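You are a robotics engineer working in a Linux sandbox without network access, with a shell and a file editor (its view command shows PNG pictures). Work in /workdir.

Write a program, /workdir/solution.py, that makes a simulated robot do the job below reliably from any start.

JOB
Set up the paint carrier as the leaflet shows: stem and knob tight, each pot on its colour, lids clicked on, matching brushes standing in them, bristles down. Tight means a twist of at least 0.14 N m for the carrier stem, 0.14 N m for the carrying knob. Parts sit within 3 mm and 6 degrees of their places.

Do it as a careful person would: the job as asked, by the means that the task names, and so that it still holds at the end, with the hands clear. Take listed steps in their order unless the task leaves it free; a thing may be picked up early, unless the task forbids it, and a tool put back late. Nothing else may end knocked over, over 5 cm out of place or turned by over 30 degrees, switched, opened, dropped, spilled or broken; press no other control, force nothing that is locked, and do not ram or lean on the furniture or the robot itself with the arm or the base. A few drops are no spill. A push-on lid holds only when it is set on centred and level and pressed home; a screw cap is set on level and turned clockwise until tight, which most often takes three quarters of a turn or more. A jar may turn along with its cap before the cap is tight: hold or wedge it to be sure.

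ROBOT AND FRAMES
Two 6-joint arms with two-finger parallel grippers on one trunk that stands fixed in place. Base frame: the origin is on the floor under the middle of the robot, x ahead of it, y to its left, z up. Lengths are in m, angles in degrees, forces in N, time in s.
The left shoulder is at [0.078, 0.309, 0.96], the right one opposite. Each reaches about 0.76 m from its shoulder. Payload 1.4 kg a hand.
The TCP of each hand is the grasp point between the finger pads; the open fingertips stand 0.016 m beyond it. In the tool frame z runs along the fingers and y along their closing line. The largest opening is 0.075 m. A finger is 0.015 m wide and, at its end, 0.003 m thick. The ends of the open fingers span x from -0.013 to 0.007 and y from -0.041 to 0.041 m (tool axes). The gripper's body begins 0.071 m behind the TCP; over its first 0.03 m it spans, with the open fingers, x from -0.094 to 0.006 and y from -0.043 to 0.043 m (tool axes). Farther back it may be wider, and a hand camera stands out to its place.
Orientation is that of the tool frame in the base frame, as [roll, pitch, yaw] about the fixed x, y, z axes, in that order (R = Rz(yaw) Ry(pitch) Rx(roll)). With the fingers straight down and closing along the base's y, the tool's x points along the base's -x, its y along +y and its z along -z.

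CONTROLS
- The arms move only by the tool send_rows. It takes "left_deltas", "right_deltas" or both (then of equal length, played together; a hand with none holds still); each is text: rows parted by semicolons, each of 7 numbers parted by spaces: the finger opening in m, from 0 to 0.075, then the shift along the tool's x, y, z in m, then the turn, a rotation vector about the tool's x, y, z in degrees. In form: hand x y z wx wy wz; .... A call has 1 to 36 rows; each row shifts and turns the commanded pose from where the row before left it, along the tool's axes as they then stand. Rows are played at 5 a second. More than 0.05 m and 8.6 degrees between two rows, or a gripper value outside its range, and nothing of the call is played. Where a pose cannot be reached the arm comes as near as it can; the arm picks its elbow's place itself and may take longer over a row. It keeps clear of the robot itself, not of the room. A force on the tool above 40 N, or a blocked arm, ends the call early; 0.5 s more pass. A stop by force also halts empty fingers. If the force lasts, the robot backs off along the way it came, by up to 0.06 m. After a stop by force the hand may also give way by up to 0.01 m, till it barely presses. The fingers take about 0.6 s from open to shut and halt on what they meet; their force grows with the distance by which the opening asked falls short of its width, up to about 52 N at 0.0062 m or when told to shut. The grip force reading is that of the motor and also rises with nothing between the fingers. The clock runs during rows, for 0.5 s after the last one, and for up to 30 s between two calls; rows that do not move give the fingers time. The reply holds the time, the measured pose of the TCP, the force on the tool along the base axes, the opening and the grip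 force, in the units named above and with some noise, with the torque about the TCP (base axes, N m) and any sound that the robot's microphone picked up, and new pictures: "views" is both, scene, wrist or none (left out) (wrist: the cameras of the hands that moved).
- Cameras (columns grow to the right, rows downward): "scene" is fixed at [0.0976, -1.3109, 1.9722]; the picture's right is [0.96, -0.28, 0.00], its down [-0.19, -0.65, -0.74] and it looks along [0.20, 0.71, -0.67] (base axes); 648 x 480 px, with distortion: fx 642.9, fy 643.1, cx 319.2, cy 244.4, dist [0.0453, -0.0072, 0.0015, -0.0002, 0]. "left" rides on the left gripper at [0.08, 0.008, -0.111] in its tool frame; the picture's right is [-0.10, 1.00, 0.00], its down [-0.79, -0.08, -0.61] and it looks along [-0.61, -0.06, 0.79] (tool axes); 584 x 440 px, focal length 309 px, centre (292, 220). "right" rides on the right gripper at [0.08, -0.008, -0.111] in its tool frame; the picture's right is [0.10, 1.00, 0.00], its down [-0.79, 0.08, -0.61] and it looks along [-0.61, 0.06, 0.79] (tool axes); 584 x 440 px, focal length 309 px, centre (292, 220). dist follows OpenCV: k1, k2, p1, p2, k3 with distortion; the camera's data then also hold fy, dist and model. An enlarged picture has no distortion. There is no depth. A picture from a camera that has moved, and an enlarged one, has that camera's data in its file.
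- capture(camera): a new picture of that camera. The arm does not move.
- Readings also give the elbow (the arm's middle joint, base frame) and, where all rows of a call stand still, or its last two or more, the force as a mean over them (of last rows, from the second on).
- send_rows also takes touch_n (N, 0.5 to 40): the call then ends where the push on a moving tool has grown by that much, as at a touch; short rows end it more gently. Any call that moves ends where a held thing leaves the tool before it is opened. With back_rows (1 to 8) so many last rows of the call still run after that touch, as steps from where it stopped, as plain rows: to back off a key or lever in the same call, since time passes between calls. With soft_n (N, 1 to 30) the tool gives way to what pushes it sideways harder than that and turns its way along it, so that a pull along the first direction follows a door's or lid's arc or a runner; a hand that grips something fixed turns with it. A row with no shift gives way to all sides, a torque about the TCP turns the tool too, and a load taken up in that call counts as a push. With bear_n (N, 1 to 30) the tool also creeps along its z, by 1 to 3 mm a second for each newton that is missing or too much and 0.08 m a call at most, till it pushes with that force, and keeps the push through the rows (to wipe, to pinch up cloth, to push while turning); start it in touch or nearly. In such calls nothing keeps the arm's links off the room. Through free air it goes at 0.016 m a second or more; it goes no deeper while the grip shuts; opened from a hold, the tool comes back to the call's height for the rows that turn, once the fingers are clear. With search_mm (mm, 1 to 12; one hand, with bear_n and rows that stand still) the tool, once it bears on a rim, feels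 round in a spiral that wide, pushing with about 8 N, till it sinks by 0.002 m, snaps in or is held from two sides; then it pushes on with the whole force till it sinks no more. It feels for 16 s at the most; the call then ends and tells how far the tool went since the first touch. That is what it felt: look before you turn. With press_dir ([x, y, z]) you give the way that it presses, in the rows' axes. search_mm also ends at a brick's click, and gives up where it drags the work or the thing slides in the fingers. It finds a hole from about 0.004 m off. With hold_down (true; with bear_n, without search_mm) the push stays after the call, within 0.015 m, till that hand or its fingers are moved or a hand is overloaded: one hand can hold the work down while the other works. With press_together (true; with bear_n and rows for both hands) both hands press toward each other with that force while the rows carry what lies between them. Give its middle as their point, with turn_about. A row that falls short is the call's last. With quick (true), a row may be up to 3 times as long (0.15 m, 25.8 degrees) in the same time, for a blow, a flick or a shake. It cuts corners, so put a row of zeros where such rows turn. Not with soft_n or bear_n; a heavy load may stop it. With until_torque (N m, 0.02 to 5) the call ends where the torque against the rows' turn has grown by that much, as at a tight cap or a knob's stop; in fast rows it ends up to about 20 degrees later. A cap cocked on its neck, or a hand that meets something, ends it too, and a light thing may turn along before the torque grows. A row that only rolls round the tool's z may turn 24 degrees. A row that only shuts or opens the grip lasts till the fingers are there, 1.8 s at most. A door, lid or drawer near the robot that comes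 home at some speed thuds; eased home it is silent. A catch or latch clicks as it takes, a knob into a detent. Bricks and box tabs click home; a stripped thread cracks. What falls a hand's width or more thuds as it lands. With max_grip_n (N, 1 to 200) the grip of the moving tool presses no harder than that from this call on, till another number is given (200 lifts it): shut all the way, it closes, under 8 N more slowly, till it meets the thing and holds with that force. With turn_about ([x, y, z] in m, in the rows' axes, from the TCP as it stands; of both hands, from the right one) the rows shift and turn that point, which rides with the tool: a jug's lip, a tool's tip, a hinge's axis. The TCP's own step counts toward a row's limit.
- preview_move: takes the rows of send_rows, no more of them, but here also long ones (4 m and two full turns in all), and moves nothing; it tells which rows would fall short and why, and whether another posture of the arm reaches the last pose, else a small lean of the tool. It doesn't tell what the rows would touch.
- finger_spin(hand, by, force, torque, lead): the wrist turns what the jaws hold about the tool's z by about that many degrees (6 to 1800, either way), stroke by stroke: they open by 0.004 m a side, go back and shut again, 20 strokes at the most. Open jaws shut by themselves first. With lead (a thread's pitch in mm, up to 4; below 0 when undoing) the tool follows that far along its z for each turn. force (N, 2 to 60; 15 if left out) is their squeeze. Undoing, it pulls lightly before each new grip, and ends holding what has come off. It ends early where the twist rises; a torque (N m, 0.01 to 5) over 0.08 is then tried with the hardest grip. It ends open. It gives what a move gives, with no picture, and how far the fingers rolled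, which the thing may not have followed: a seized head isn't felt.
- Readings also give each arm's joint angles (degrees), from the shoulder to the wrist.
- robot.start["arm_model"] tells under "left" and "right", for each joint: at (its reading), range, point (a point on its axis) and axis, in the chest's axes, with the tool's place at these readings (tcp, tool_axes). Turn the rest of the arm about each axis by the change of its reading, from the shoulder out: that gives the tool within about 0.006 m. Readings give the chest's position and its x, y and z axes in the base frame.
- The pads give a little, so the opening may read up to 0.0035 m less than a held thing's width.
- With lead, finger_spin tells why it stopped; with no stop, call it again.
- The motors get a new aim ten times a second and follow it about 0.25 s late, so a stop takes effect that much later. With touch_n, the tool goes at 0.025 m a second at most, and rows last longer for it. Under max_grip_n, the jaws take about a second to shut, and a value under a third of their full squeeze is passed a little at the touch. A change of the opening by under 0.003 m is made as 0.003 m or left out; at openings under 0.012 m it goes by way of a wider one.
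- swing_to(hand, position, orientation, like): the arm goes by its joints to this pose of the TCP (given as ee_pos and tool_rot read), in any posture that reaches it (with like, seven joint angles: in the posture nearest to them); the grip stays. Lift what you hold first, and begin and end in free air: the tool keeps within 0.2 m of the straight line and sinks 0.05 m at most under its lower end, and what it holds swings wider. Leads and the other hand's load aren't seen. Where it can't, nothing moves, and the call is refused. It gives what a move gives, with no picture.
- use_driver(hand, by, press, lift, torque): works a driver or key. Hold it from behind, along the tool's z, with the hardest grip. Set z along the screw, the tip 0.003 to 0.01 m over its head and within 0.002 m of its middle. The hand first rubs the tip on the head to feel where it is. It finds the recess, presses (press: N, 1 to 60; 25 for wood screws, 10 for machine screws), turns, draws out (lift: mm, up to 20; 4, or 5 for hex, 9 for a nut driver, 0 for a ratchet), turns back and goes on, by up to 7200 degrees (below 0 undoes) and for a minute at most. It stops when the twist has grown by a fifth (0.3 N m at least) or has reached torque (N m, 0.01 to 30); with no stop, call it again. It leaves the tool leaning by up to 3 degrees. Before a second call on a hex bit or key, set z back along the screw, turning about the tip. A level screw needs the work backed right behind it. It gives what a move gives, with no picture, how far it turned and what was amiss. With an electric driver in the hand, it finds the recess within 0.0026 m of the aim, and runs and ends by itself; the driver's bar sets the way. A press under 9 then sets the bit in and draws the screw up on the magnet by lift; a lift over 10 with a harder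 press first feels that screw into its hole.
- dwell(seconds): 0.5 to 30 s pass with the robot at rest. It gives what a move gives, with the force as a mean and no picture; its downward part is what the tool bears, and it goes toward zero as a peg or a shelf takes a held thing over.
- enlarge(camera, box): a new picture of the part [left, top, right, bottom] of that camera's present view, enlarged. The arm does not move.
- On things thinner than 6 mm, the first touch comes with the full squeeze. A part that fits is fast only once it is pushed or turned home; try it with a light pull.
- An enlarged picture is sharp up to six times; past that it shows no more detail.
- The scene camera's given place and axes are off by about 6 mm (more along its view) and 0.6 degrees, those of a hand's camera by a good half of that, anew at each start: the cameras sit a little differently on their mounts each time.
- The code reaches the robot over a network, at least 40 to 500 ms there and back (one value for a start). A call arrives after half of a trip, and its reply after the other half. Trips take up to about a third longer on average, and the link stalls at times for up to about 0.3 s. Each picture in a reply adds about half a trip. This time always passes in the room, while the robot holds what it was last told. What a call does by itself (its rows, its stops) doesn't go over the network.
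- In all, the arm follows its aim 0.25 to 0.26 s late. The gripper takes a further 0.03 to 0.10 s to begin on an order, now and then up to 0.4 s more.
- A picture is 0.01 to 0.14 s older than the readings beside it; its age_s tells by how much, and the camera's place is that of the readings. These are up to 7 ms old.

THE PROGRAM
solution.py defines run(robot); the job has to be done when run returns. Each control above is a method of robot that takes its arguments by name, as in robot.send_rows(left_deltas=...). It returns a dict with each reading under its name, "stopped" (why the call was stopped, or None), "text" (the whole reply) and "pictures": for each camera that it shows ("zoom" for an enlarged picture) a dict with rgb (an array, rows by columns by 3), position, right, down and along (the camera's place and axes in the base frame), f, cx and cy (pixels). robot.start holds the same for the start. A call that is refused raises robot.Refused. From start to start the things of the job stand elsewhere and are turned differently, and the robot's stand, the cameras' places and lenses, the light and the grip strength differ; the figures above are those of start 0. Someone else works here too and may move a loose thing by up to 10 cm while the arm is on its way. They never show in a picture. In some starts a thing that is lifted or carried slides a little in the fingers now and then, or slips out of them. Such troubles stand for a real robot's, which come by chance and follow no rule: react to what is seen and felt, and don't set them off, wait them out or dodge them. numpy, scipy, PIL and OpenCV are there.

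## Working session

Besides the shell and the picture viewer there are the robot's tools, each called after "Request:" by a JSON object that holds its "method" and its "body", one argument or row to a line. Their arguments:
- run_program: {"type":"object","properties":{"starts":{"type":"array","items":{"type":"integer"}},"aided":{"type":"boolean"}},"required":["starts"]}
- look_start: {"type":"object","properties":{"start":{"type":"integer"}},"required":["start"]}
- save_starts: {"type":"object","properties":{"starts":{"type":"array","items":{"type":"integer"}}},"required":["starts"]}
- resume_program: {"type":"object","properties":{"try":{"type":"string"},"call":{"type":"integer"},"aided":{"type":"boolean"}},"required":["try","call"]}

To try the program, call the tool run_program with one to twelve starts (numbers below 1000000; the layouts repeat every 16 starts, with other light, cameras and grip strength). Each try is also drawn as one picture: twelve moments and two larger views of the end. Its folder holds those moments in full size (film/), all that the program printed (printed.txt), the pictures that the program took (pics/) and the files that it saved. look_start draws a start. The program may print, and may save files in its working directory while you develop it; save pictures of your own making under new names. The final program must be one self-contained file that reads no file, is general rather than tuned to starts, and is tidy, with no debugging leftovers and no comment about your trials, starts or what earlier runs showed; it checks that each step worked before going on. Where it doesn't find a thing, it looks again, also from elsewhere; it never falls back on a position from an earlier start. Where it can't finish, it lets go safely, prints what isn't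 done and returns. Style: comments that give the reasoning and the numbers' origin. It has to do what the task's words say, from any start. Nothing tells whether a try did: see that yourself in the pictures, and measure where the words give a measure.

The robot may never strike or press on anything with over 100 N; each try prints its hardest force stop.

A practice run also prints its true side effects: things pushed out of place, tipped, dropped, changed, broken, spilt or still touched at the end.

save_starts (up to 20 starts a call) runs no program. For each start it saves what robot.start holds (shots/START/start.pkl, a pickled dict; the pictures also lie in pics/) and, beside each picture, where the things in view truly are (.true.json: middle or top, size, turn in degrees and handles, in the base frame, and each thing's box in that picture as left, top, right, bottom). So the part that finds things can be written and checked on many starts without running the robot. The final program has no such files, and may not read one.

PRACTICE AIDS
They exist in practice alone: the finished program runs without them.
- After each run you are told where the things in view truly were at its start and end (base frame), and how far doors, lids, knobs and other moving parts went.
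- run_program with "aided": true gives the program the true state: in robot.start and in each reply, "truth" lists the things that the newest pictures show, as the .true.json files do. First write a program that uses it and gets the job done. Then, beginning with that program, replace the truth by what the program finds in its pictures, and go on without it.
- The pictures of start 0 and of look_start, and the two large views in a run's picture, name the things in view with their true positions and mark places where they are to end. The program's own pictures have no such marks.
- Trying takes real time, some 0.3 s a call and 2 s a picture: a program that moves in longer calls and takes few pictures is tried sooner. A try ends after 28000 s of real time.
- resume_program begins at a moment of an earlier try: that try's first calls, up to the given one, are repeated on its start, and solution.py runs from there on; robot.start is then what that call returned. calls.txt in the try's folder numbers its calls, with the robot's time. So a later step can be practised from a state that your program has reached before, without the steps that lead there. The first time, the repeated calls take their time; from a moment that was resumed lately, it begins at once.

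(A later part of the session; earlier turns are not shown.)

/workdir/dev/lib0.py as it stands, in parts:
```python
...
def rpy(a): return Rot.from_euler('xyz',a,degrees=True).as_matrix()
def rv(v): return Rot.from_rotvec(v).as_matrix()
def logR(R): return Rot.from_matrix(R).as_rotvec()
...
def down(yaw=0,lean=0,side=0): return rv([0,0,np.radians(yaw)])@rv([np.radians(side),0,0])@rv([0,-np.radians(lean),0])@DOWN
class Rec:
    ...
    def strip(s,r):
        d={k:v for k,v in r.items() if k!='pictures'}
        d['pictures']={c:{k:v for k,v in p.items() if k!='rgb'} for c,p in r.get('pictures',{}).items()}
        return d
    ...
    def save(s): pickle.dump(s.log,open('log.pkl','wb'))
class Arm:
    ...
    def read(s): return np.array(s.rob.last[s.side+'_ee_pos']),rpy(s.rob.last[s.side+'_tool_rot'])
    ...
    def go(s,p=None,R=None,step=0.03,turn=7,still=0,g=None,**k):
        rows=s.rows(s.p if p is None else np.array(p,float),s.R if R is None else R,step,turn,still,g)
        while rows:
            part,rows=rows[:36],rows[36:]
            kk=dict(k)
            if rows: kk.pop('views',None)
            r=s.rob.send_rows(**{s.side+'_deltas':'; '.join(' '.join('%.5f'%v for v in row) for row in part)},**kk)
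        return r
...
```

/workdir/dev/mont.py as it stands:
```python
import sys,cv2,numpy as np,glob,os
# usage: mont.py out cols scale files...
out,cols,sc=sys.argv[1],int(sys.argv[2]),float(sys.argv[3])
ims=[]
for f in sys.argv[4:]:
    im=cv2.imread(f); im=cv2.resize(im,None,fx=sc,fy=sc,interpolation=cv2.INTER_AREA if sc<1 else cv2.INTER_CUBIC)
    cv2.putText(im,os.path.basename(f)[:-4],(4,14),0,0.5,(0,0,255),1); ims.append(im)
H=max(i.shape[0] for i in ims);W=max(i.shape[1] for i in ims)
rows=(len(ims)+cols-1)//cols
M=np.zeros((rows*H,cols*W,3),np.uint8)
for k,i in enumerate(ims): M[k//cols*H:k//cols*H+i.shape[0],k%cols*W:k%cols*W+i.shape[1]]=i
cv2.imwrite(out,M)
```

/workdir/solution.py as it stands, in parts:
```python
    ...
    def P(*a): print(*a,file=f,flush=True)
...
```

View /workdir/dev/m.png

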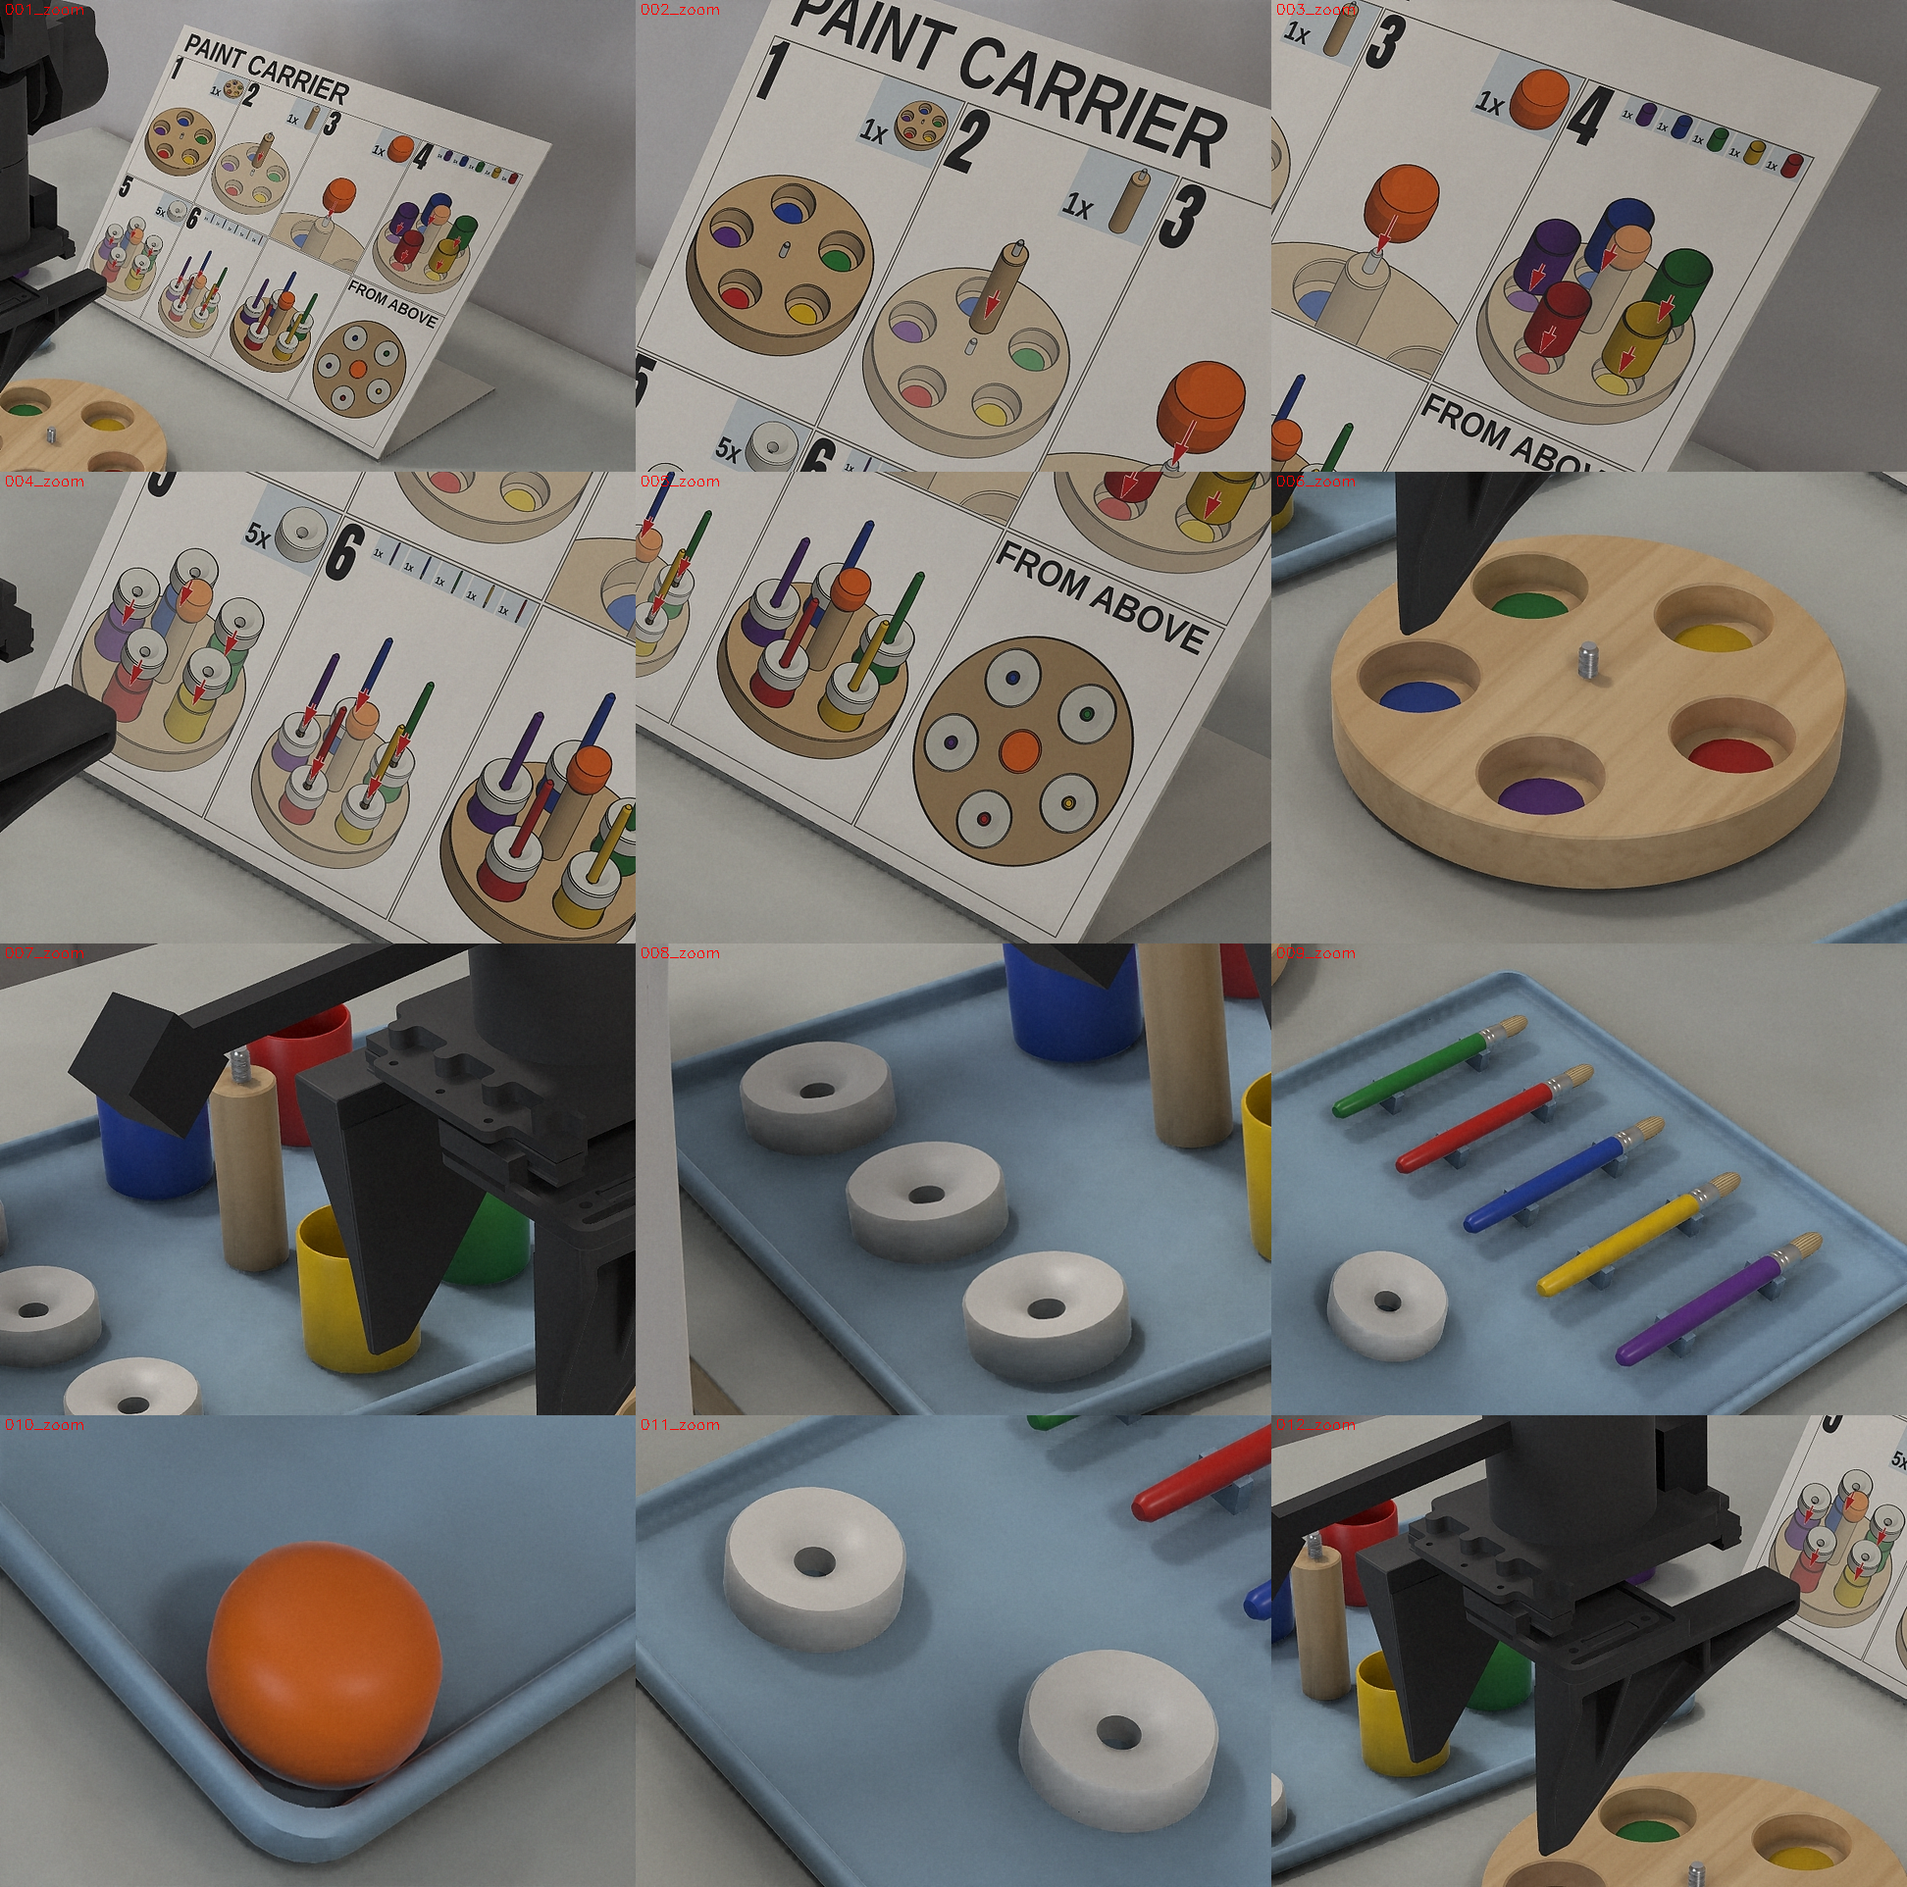

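```bash
cd /workdir; ls runs/003_start9/pics/*.png | xargs -n1 basename | tr '\n' ' '; cat > dev/fk1.py <<'EOF'
import sys; sys.path.insert(0,'/workdir/dev')
from lib0 import *
from scipy.optimize import least_squares
log=pickle.load(open('runs/003_start9/log.pkl','rb'))
am=log[0][2]['arm_model']
def fk(m,q):
    R=np.eye(3);t=np.zeros(3)
    for a,p,q0,qi in zip(m['axis'],m['point'],m['at'],q):
        a=np.array(a);p=np.array(p)
        if not a.any(): continue
        Rj=rv(a/np.linalg.norm(a)*np.radians(qi-q0)); t=t+R@(p-Rj@p); R=R@Rj
    return R@m['tcp']+t+[0,0,.96],R@np.array(m['tool_axes']).T
def fk2(P,sg,q):
    q=np.radians(q)
    R=rv([0,0,-sg*q[0]]);p=np.array([P[0],sg*P[1],P[2]])+R@[P[3],0,0]
    R=R@rv([0,q[1],0]);p=p+R@[0,0,P[4]]
    R=R@rv([0,q[3],0]);p=p+R@[-P[5],0,P[6]]
    R=R@rv([0,q[4],0]);p=p+R@[0,0,P[7]]
    R=R@rv([-sg*(q[5]-np.pi/2),0,0]);p=p+R@[P[10],0,0]
    R=R@rv([0,0,-sg*q[6]]);p=p+R@[P[8],0,P[9]]
    return p,R
for side,sg in (('left',1),('right',-1)):
    D=[(l[2][side+'_joint angles'],np.array(l[2][side+'_ee_pos']),rpy(l[2][side+'_tool_rot'])) for l in log if side+'_ee_pos' in l[2]]
    e=np.array([np.r_[(fk(am[side],q)[0]-p)*1000,np.degrees(logR(fk(am[side],q)[1]@R.T))] for q,p,R in D]); print('\n',side,np.abs(e).max(0).round(2))
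    f=lambda P: np.array([np.r_[(fk2(P,sg,q)[0]-p)*1000,np.degrees(logR(fk2(P,sg,q)[1]@R.T))] for q,p,R in D])
    s=least_squares(lambda P:f(P).ravel(),[.06,.3,.96,.02,.264,.06,.245,.074,.0446,.166,0]); print(s.x.round(4),np.abs(f(s.x)).max(0).round(2))
for i,l in enumerate(log):
    for k,v in l[2].items():
        if 'reach' in k or (k=='stopped' and v): print(i,k,v[-150:])
print(set(k for l in log for k in l[2]))
print([round(l[2].get('real',0),1) for l in log])
EOF
python3 dev/fk1.py | cut -c1-700
```

```text
000_left.png 000_right.png 000_scene.png 001_right.png 005_right.png 006_right.png 007_right.png 008_right.png 010_right.png 011_right.png 012_right.png 013_right.png 014_right.png 016_right.png 017_right.png 018_right.png 019_right.png 020_right.png 022_right.png 023_right.png 024_right.png 025_right.png 026_right.png 028_right.png 029_right.png 030_right.png 031_right.png 032_right.png 033_right.png 035_right.png 036_right.png 037_right.png 038_right.png 039_right.png 041_right.png 042_right.png 043_right.png 044_right.png 045_right.png 047_right.png 048_right.png 049_right.png 051_right.png 052_right.png 053_right.png 055_right.png 056_right.png 057_right.png 059_right.png 060_right.png 061_right.png 063_right.png 064_right.png 066_right.png 067_right.png 069_right.png 070_right.png 071_left.png 073_left.png 074_left.png 075_left.png 076_left.png 077_left.png 079_left.png 080_left.png 081_left.png 082_left.png 083_left.png 085_left.png 086_left.png 087_left.png 089_left.png 090_left.png 
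 left [0.44 0.38 0.45 0.08 0.11 0.1 ]
[5.950e-02 2.998e-01 9.591e-01 2.160e-02 2.637e-01 6.060e-02 2.439e-01
 7.360e-02 4.350e-02 1.663e-01 1.000e-04] [0.38 0.46 0.42 0.07 0.1  0.1 ]

 right [0.49 0.53 0.56 0.13 0.12 0.12]
[6.030e-02 2.999e-01 9.603e-01 2.030e-02 2.637e-01 5.980e-02 2.451e-01
 7.350e-02 4.400e-02 1.666e-01 5.000e-04] [0.46 0.56 0.54 0.14 0.12 0.12]
1 right hand out of reach, approached as far as the arm can row 15 (row 15: joint 4 at its end (1 is at the shoulder); short by 0.007 m and 0.0 degrees)
8 right hand out of reach, approached as far as the arm can row 1 (row 1: joint 4 at its end (1 is at the shoulder); short by 0.004 m and 0.0 degrees)
50 right hand out of reach, approached as far as the arm can row 6 (row 6: joint 4 at its end (1 is at the shoulder); short by 0.004 m and 4.0 degrees)
55 right hand out of reach, approached as far as the arm can row 11 (row 11: joint 4 at its end (1 is at the shoulder); short by 0.002 m and 7.0 degrees)
56 right hand out of reach, approached as far as the arm can row 1 (row 1: joint 4 at its end (1 is at the shoulder); short by 0.02 m and 2.0 degrees)
57 left hand out of reach, approached as far as the arm can row 15 (row 15: the arm would meet the other arm; short by 0.012 m and 1.0 degrees)
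58 left hand out of reach, approached as far as the arm can row 2 (row 2: the arm would meet the other arm; short by 0.026 m and 0.0 degrees)
59 left hand out of reach, approached as far as the arm can row 2 (row 2: the arm would meet the other arm; short by 0.014 m and 7.0 degrees)
60 left hand out of reach, approached as far as the arm can row 1 (row 1: the arm would meet the other arm; short by 0.018 m and 0.0 degrees)
61 left hand out of reach, approached as far as the arm can row 1 (row 1: the arm would meet the other arm; short by 0.007 m and 4.0 degrees)
62 left hand out of reach, approached as far as the arm can row 1 (row 1: the arm would meet the other arm; short by 0.022 m and 0.0 degrees)
63 left hand out of reach, approached as far as the arm can row 1 (row 1: the arm would meet the other arm; short by 0.01 m and 5.0 degrees)
64 left hand out of reach, approached as far as the arm can row 1 (row 1: the arm would meet the other arm; short by 0.023 m and 0.0 degrees)
65 left hand out of reach, approached as far as the arm can row 1 (row 1: the arm would meet the other arm; short by 0.011 m and 5.0 degrees)
66 left hand out of reach, approached as far as the arm can row 1 (row 1: the arm would meet the other arm; short by 0.025 m and 0.0 degrees)
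67 left hand out of reach, approached as far as the arm can row 13 (row 13: joint 6 at its end (1 is at the shoulder); short by 0.005 m and 7.0 degrees)
68 left hand out of reach, approached as far as the arm can row 2 (row 2: joint 6 at its end (1 is at the shoulder); short by 0.003 m and 6.0 degrees)
70 left hand out of reach, approached as far as the arm can row 5 (row 5: joint 6 at its end (1 is at the shoulder); short by 0.001 m and 3.0 degrees)
71 left hand out of reach, approached as far as the arm can row 8 (row 8: joint 4 at its end (1 is at the shoulder); short by 0.001 m and 7.0 degrees)
72 left hand out of reach, approached as far as the arm can row 7 (row 7: joint 6 at its end (1 is at the shoulder); short by 0.001 m and 5.0 degrees)
{'right_torque', 'time', 'right_mean force', 'left_grasp_force', 'stopped', 'arm_model', "right joints allow a turn about the tool's z of", 'right_joint angles', 'left_opening', 'right_opening', 'left_mean force', 'real', 'right_tool_rot', 'right_contact_force', 'right_elbow', 'right_grasp_force', 'left hand out of reach, approached as far as the arm can', 'left_elbow', 'pictures', "left joints allow a turn about the tool's z of", 'left_ee_pos', 'right_ee_pos', 'chest position', 'left hand would fall short', 'left_joint angles', 'text', 'truth', 'left_contact_force', 'chest axes', 'left_tool_rot', 'right hand out of reach, approached as far as the arm can', 'left_torque'}
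[0, 2.0, 0.6, 0.7, 0.8, 0.8, 0.7, 0.7, 0.9, 0.7, 0.7, 0.7, 0.8, 0.8, 0.7, 0.7, 0.8, 0.7, 0.9, 0.7, 0.7, 0.7, 0.7, 0.8, 0.7, 0.7, 0.8, 0.8, 0.8, 0.9, 0.7, 0.8, 0.7, 0.8, 0.8, 0.7, 0.7, 0.8, 0.7, 0.8, 1.8, 1.1, 1.4, 1.1, 1.3, 1.1, 1.3, 1.1, 1.5, 1.0, 1.1, 1.6, 1.3, 1.6, 1.8, 1.8, 0.8, 2.0, 1.0, 0.9, 0.8, 0.9, 0.9, 1.1, 0.9, 1.0, 0.9, 1.9, 1.0, 1.3, 1.1, 1.4, 1.5, 0.2]
```

```bash
cd /workdir; rm dev/m.png; python3 dev/mont.py dev/m.png 3 1 runs/003_start9/pics/0{05,51,55,60,61,66}_right.png
```

```text
(no output)
```

View /workdir/dev/m.png

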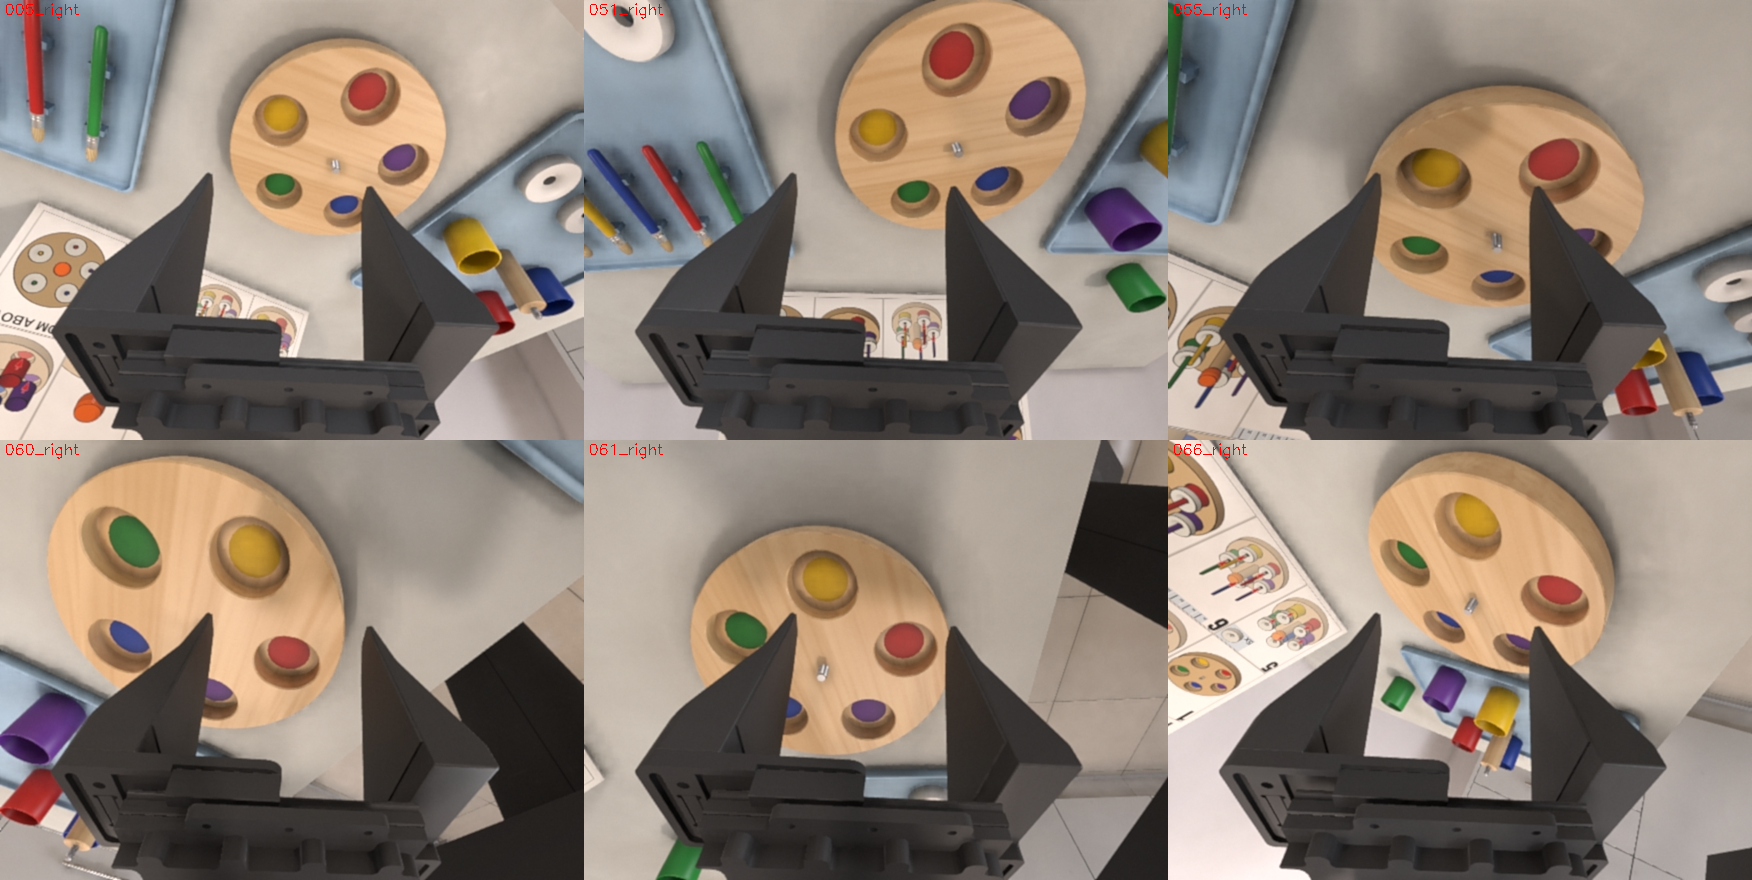

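```bash
cd /workdir; cat >> dev/lib0.py <<'EOF'

LO=np.radians([-148,-88,2,-88,2,-118]); HI=np.radians([173,118,175,88,178,118])
def Rx(a): c,s=np.cos(a),np.sin(a); return np.array([[1,0,0],[0,c,-s],[0,s,c]])
def Ry(a): c,s=np.cos(a),np.sin(a); return np.array([[c,0,s],[0,1,0],[-s,0,c]])
def Rz(a): c,s=np.cos(a),np.sin(a); return np.array([[c,-s,0],[s,c,0],[0,0,1]])
def fk(sg,q,full=False):
    P=[];A=[]
    p=np.array([.06,sg*.3,.96]);P.append(p);A.append([0,0,-sg])
    R=Rz(-sg*q[0]);p=p+R@[.02,0,0];P.append(p);A.append(R[:,1])
    R=R@Ry(q[1]);p=p+R@[0,0,.264];P.append(p);A.append(R[:,1])
    R=R@Ry(q[2]);p=p+R@[-.06,0,.245];P.append(p);A.append(R[:,1])
    R=R@Ry(q[3]);p=p+R@[0,0,.074];P.append(p);A.append(-sg*R[:,0])
    R=R@Rx(-sg*(q[4]-np.pi/2));P.append(p);A.append(-sg*R[:,2])
    R=R@Rz(-sg*q[5]);p=p+R@[.044,0,.1663]
    return (p,R,np.array(P),np.array(A,float)) if full else (p,R)
def ik(sg,p,R):
    w=p-R@[.044,0,.1663]-[.06,sg*.3,.96]; a=np.arctan2(w[1],w[0]); M=Rz(-a)@R
    th=np.arctan2(M[0,2],M[2,2])%(2*np.pi); b=-np.arcsin(np.clip(M[1,2],-1,1)); c=np.arctan2(M[1,0],M[1,1])
    r=np.hypot(w[0],w[1])-.02-.074*np.sin(th); h=w[2]-.074*np.cos(th); l2=np.hypot(.06,.245)
    ce=(r*r+h*h-.264**2-l2*l2)/(2*.264*l2)
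    if abs(ce)>1: return None
    e=np.arccos(ce); q2=np.arctan2(r,h)-np.arctan2(l2*np.sin(e),.264+l2*ce); q3=e+np.arctan2(.06,.245)
    return np.array([-sg*a,q2,q3,th-q2-q3,np.pi/2-sg*b,-sg*c])
def okq(q,m=4): return q is not None and (q>LO+np.radians(m)).all() and (q<HI-np.radians(m)).all() and q[2]>np.radians(30)
def fmt(rows): return '; '.join(' '.join('%.5f'%v for v in row) for row in rows)
def jgo(s,p,R,still=2,**k):
    sg=1 if s.side=='left' else -1
    q0=ik(sg,s.p,s.R); q1=ik(sg,np.array(p,float),R); n=max(1,int(np.ceil(np.degrees(np.abs(q1-q0).max())/5)))
    rows=[]
    for t in np.arange(1,n+1)/n: rows+=s.rows(*fk(sg,q0+(q1-q0)*t),0.045,8)
    rows+=[[s.g,0,0,0,0,0,0]]*still
    while rows:
        part,rows=rows[:36],rows[36:]
        r=s.rob.send_rows(**{s.side+'_deltas':fmt(part)},**({} if rows else k))
        for kk in r:
            if 'reach' in kk: print('!!',kk,r[kk]); s.p,s.R=s.read(); return r
    return r
Arm.jgo=jgo
def proj(pic,X):
    d=np.asarray(X,float)-pic['position']; z=d@pic['along']; return np.stack([pic['cx']+pic['f']*(d@pic['right'])/z,pic['cy']+pic['f']*(d@pic['down'])/z],-1)
def ray(pic,u,v):
    d=np.array(pic['along'])+np.array(pic['right'])*(u-pic['cx'])/pic['f']+np.array(pic['down'])*(v-pic['cy'])/pic['f']; return d/np.linalg.norm(d)
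EOF
sed -i "s/d\['pictures'\]={c:{k:v for k,v in p.items() if k!='rgb'} for c,p in r.get('pictures',{}).items()}/d['pictures']=r.get('pictures',{})/" dev/lib0.py
cat > dev/plat.py <<'EOF'
import sys; sys.path.insert(0,'/workdir/dev')
from lib0 import *
from scipy.optimize import least_squares
obs=[(0,'f','r','t',345,540),(0,'b','r','t',172,567),(0,'f','l','t',265,207),(0,'f','r','u',347,556),(8,'f','l','t',538,572),(8,'f','l','u',535,630),(8,'b','l','t',887,638),(8,'b','l','u',865,695),(9,'f','r','t',728,190),(9,'b','r','t',888,210),(2,'f','l','t',397,654),(6,'f','r','t',378,525),(6,'f','r','u',380,563),(6,'b','r','t',131,587),(14,'f','l','t',526,645),(12,'f','r','t',431,592),(12,'f','r','u',432,638)]
pics={s:pickle.load(open(f'shots/{s}/start.pkl','rb'))['pictures']['scene'] for s in set(o[0] for o in obs)}
def f(P): return np.concatenate([proj(pics[s],[P[0] if a=='f' else P[1],P[2] if b=='l' else -P[2],P[3] if c=='t' else P[4]])-np.array([u,v])/1.5 for s,a,b,c,u,v in obs])
s=least_squares(f,[.14,-.1,.45,.89,.84]);print(s.x,np.std(s.fun))
EOF
python3 dev/plat.py
cat > solution.py <<'EOF'
import sys; sys.path.insert(0,'/workdir/dev')
from lib0 import *
def run(robot):
    rob=Rec(robot)
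    try: main(rob)
    finally: rob.save()
def main(rob):
    L=Arm(rob,'left'); R=Arm(rob,'right')
    sc=rob.start['pictures']['scene']
    L.jgo([0.3,0.45,1.0],down(30,10))
    rng=np.random.default_rng(0)
    for ax in ([1,0,0],[0,-1,0],[0,1,0],[0,0,1]):
        best=None
        for k in range(6000):
            p=rng.uniform([0.1,-0.7,0.98],[0.5,-0.1,1.25]); u=proj(sc,p)
            v=sc['position']-p; v/=np.linalg.norm(v)
            R0=Rot.align_vectors([v],[ax])[0].as_matrix(); Rt=rv(v*rng.uniform(0,7))@R0
            t=p+Rt@[0,0,.05]
            q=ik(-1,t,Rt)
            if not okq(q) or t[2]<0.95 or not(150<u[0]<520 and 110<u[1]<360): continue
            P=fk(-1,q,True)[2]; pts=np.vstack([np.linspace(P[1],P[2],8),np.linspace(P[2],P[3],8)])
            if min(P[2:,2].min(),(t+Rt@[.08,0,-.11])[2])<0.95: continue
            sco=np.linalg.norm(np.cross(pts-p,v),axis=1).min() if ax[2]==0 else np.linalg.norm(sc['position']-p)
            if best is None or sco>best[0]: best=(sco,t,Rt,u,np.linalg.norm(sc['position']-p))
        if best is None: print('none',ax); continue
        print(ax,best[0],best[1])
        R.jgo(best[1],best[2]); u=best[3]; h=int(0.11*sc['f']/best[4])
        for g in (0.075,0.011):
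            R.go(g=g,still=3)
            rob.enlarge(camera='scene',box=[max(0,int(u[0]-h*1.35)),max(0,int(u[1]-h)),min(648,int(u[0]+h*1.35)),min(480,int(u[1]+h))])
    R.go(g=0.075)
    B=np.array([t for t in rob.start['truth'] if 'base' in t['name']][0]['centre'])
    for A,sg in ((R,-1),(L,1)):
        A.jgo([0.4,sg*0.2,0.98],down(-sg*20,20))
        n=0
        while n<45:
            az=np.degrees(np.arctan2(B[1]-sg*.3,B[0]-.06))
            Rt=down(az+rng.uniform(-110,110),rng.uniform(-25,45),rng.uniform(-25,25))
            d=Rt@[-.5+rng.uniform(-.1,.15),rng.uniform(-.15,.15),.87]
            cam=B-d*rng.uniform(0.2,0.38); p=cam-Rt@[.08,0,-.111]; q=ik(sg,p,Rt)
            if not okq(q) or p[2]<0.85 or cam[2]<0.92 or cam[0]<0.22: continue
            q0=ik(sg,A.p,A.R)
            if min(fk(sg,q0+(q-q0)*t)[0][2] for t in np.linspace(0,1,10))<0.85: continue
            A.jgo(p,Rt,views='wrist'); n+=1
            if n%15==0:
                u=proj(rob.log[-1][2]['pictures'][A.side],B); rob.enlarge(camera=A.side,box=[int(u[0]-140),max(0,int(u[1]-105)),int(u[0]+140),max(0,int(u[1]-105))+210])
                for d in ([1,0,0],[-1,0,0],[0,1,0],[0,-1,0],[0,0,1],[0,0,-1]):
                    if okq(ik(sg,A.p+0.008*np.array(d),A.R),1): A.go(A.p+0.008*np.array(d),still=1,views='wrist')
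        A.jgo([0.4,sg*0.2,1.0],down(-sg*20,20)); A.jgo([0.3,sg*0.45,1.0],down(sg*30,10))
EOF
```

```text
[ 0.16020312 -0.07909915  0.44643814  0.870962    0.81169529] 8.794764051343495
```

Request:
{"method": "run_program", "body": {
  "starts": [6,15],
  "aided": true
}}

```text
start 6: the program ran to its end; ended at 481 s after 164 calls; force stops 0; side effects: none; picture: runs/004_start6/film.png
truly, at the start (base frame, m): carrier base middle [0.387, -0.114, 0.761], turned -161.0 degrees; red pot middle [0.545, 0.276, 0.771], turned -90.0 degrees; red stubby brush middle [0.502, -0.361, 0.756], turned -86.0 degrees; yellow pot middle [0.44, 0.104, 0.771], turned -90.0 degrees; yellow stubby brush middle [0.508, -0.457, 0.756], turned -86.0 degrees; green pot middle [0.56, 0.093, 0.771], turned -61.0 degrees; green stubby brush middle [0.498, -0.313, 0.756], turned -86.0 degrees; blue pot middle [0.44, 0.276, 0.771], turned -90.0 degrees; blue stubby brush middle [0.505, -0.409, 0.756], turned -86.0 degrees; purple pot middle [0.729, 0.158, 0.767], turned 137.0 degrees; purple stubby brush middle [0.511, -0.505, 0.756], turned -86.0 degrees; funnel lid middle [0.335, 0.276, 0.752], turned 90.0 degrees; funnel lid middle [0.335, 0.19, 0.752], turned 90.0 degrees; funnel lid middle [0.335, 0.104, 0.752], turned 90.0 degrees; funnel lid middle [0.338, -0.334, 0.752], turned 94.0 degrees; funnel lid middle [0.325, -0.443, 0.752], turned -10.0 degrees
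truly, at the end (base frame, m): carrier base middle [0.453, -0.104, 0.761], turned -161.0 degrees; red pot middle [0.545, 0.276, 0.771], turned -90.0 degrees; red stubby brush middle [0.502, -0.361, 0.756], turned -86.0 degrees; yellow pot middle [0.44, 0.104, 0.771], turned -90.0 degrees; yellow stubby brush middle [0.508, -0.457, 0.756], turned -86.0 degrees; green stubby brush middle [0.498, -0.313, 0.756], turned -86.0 degrees; blue pot middle [0.44, 0.276, 0.771], turned -90.0 degrees; blue stubby brush middle [0.505, -0.409, 0.756], turned -86.0 degrees; purple stubby brush middle [0.511, -0.505, 0.756], turned -86.0 degrees; funnel lid middle [0.335, 0.276, 0.752], turned 90.0 degrees; funnel lid middle [0.335, 0.19, 0.752], turned 90.0 degrees; funnel lid middle [0.335, 0.104, 0.752], turned 90.0 degrees; funnel lid middle [0.338, -0.334, 0.752], turned 94.0 degrees; funnel lid middle [0.325, -0.443, 0.752], turned -10.0 degrees; carrier stem middle [0.44, 0.19, 0.793], turned 90.0 degrees; carrying knob middle [0.332, -0.501, 0.759], turned 177.0 degrees
[1, 0, 0] 0.18492283861214315 [ 0.38162968 -0.52490802  1.24416324]
[0, -1, 0] 0.19749608036742064 [ 0.20596226 -0.62884372  1.03916659]
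[0, 1, 0] 0.19771317664480617 [ 0.1639342  -0.66150565  1.01002723]
[0, 0, 1] 0.7753596706188247 [ 0.11189562 -0.47048878  1.2483303 ]

start 15: the program ran to its end; ended at 539 s after 165 calls; force stops 0; side effects: none; picture: runs/004_start15/film.png
truly, at the start (base frame, m): carrier base middle [0.426, -0.151, 0.761], turned -88.0 degrees; red pot middle [0.545, 0.226, 0.771], turned -90.0 degrees; red stubby brush middle [0.518, -0.411, 0.756], turned -95.0 degrees; yellow pot middle [0.44, 0.054, 0.771], turned -90.0 degrees; yellow stubby brush middle [0.51, -0.507, 0.756], turned -95.0 degrees; green pot middle [0.712, 0.177, 0.767], turned 43.0 degrees; green stubby brush middle [0.522, -0.363, 0.756], turned -95.0 degrees; blue pot middle [0.44, 0.226, 0.771], turned -90.0 degrees; blue stubby brush middle [0.514, -0.459, 0.756], turned -95.0 degrees; purple pot middle [0.55, 0.102, 0.771], turned 67.0 degrees; purple stubby brush middle [0.506, -0.555, 0.756], turned -95.0 degrees; funnel lid middle [0.335, 0.226, 0.752], turned 90.0 degrees; funnel lid middle [0.335, 0.14, 0.752], turned 90.0 degrees; funnel lid middle [0.335, 0.054, 0.752], turned 90.0 degrees; funnel lid middle [0.361, -0.36, 0.752], turned 85.0 degrees; funnel lid middle [0.354, -0.446, 0.752], turned 85.0 degrees
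truly, at the end (base frame, m): carrier base middle [0.426, -0.151, 0.761], turned -88.0 degrees; red pot middle [0.545, 0.226, 0.771], turned -90.0 degrees; red stubby brush middle [0.518, -0.411, 0.756], turned -95.0 degrees; yellow pot middle [0.44, 0.054, 0.771], turned -90.0 degrees; yellow stubby brush middle [0.51, -0.507, 0.756], turned -95.0 degrees; green stubby brush middle [0.522, -0.363, 0.756], turned -95.0 degrees; blue pot middle [0.44, 0.226, 0.771], turned -90.0 degrees; blue stubby brush middle [0.514, -0.459, 0.756], turned -95.0 degrees; purple stubby brush middle [0.506, -0.555, 0.756], turned -95.0 degrees; funnel lid middle [0.335, 0.226, 0.752], turned 90.0 degrees; funnel lid middle [0.335, 0.14, 0.752], turned 90.0 degrees; funnel lid middle [0.335, 0.054, 0.752], turned 90.0 degrees; funnel lid middle [0.361, -0.36, 0.752], turned 85.0 degrees; funnel lid middle [0.354, -0.446, 0.752], turned 85.0 degrees; carrier stem middle [0.44, 0.14, 0.793], turned 90.0 degrees; carrying knob middle [0.36, -0.532, 0.759], turned 169.0 degrees
[1, 0, 0] 0.18760609902607953 [ 0.24395068 -0.47487407  1.20673963]
[0, -1, 0] 0.19736571283377455 [ 0.20525335 -0.62917817  1.03873917]
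[0, 1, 0] 0.19710137757986457 [ 0.16850752 -0.66121162  1.00962576]
[0, 0, 1] 0.8213875107628419 [ 0.10998663 -0.4705083   1.2477853 ]
```

```bash
cd /workdir; ls runs; df -h . | tail -1; du -sh runs/*
```

```text
002_start12
003_start9
004_start15
004_start6
/dev/vda        252G  1.8G   80G   3% /
11M	runs/002_start12
27M	runs/003_start9
160M	runs/004_start15
161M	runs/004_start6
```

```bash
cd /workdir; cat > dev/grip.py <<'EOF'
import sys; sys.path.insert(0,'/workdir/dev')
from lib0 import *
import cv2
log=pickle.load(open('runs/004_start15/log.pkl','rb'))
ims=[]
print([t for l in log for t in l[2].get('truth',[]) if 'knob' in t['name']][:1])
for n,k,r in log:
    if 'right_ee_pos' in r: p=np.array(r['right_ee_pos']);R=rpy(r['right_tool_rot'])
    if n=='enlarge' and k['camera']=='scene':
        pic=r['pictures']['zoom']; v=R.T@(pic['position']-p); ax=np.argmax(abs(v))
        a,b={0:(1,2),1:(0,2),2:(0,1)}[ax]
        S=2000;A=np.arange(-.15,.12,1/S) if a==0 else np.arange(-.135,.135,1/S);Bv=np.arange(-.17,.04,1/S) if b==2 else np.arange(-.105,.105,1/S)
        A=A[:540];Bv=Bv[:420]
        X=np.zeros((len(Bv),len(A),3));X[...,a]=A[None];X[...,b]=Bv[:,None]
        if ax==2:X[...,2]=-.065
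        u=proj(pic,X@R.T+p).astype(np.float32)
        im=cv2.remap(pic['rgb'][...,::-1].copy(),u[...,0],u[...,1],cv2.INTER_CUBIC); im=(255*(im/255.)**0.55).astype(np.uint8)
        for g in np.arange(-16,14,2):
            x=int((g/100-A[0])*S);y=int((g/100-Bv[0])*S)
            cv2.line(im,(x,0),(x,999),(0,255,255) if g==0 else (0,200,0),1);cv2.line(im,(0,y),(999,y),(0,255,255) if g==0 else (0,200,0),1)
            cv2.putText(im,str(g),(x+2,10),0,.35,(0,0,255));cv2.putText(im,str(g),(0,y-2),0,.35,(0,0,255))
        ims.append(im)
ims=[ims[i] for i in (0,1,6,2,4,7)]
cv2.imwrite('dev/m.png',np.vstack([np.hstack(ims[:3]),np.hstack(ims[3:])]))
EOF
python3 dev/grip.py
```

```text
[]
```

View /workdir/dev/m.png

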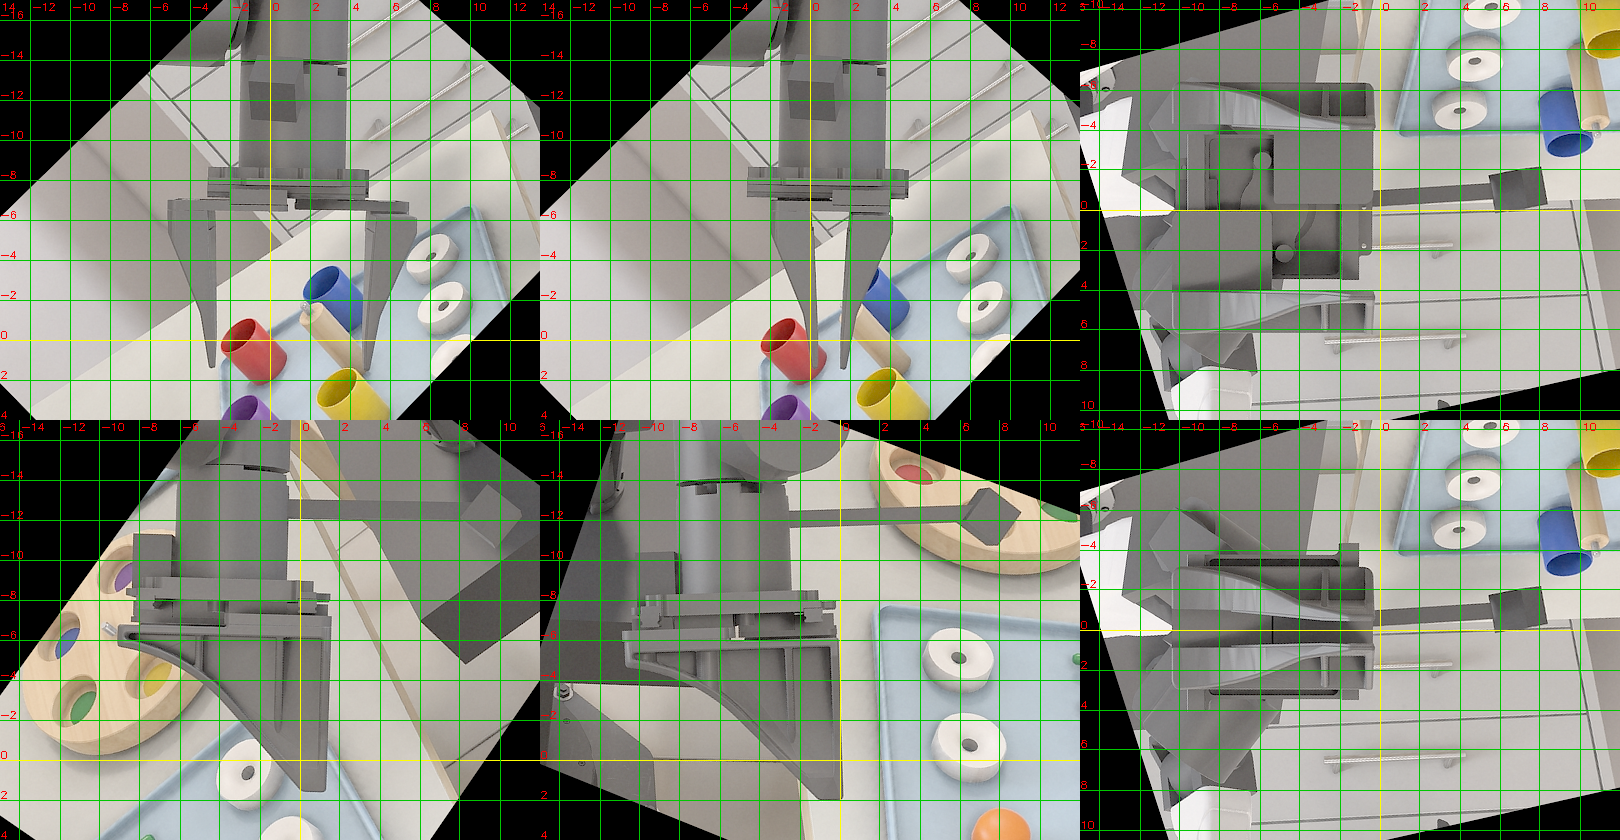

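```bash
cd /workdir; python3 -c "
import cv2,numpy as np
ims=[]
for s in range(16):
    c='left' if s%2==0 else 'right'
    im=cv2.imread(f'shots/{s}/pics/000_{c}.png')[90:350,60:520]; cv2.putText(im,str(s),(5,20),0,.7,(0,0,255),2); ims.append(im)
cv2.imwrite('dev/m.png',np.vstack([np.hstack(ims[i*4:i*4+4]) for i in range(4)]))
import pickle
for s in range(16):
    d=pickle.load(open(f'shots/{s}/start.pkl','rb'))['pictures']
    print(s,[(p['rgb'].shape[:2],p['f'],p['cx'],p['cy'],p.get('model')) for p in d.values()])
" | cut -c1-200 | head -5
```

```text
0 [((480, 648), 642.9, 319.2, 244.4, 'radial'), ((440, 584), 308.9, 292.0, 220.0, None), ((440, 584), 308.9, 292.0, 220.0, None)]
1 [((480, 648), 642.9, 319.2, 244.4, 'radial'), ((440, 584), 308.9, 292.0, 220.0, None), ((440, 584), 308.9, 292.0, 220.0, None)]
2 [((480, 648), 642.9, 319.2, 244.4, 'radial'), ((440, 584), 308.9, 292.0, 220.0, None), ((440, 584), 308.9, 292.0, 220.0, None)]
3 [((480, 648), 642.9, 319.2, 244.4, 'radial'), ((440, 584), 308.9, 292.0, 220.0, None), ((440, 584), 308.9, 292.0, 220.0, None)]
4 [((480, 648), 589.0, 319.2, 244.4, 'radial'), ((440, 584), 308.9, 292.0, 220.0, None), ((440, 584), 308.9, 292.0, 220.0, None)]
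```

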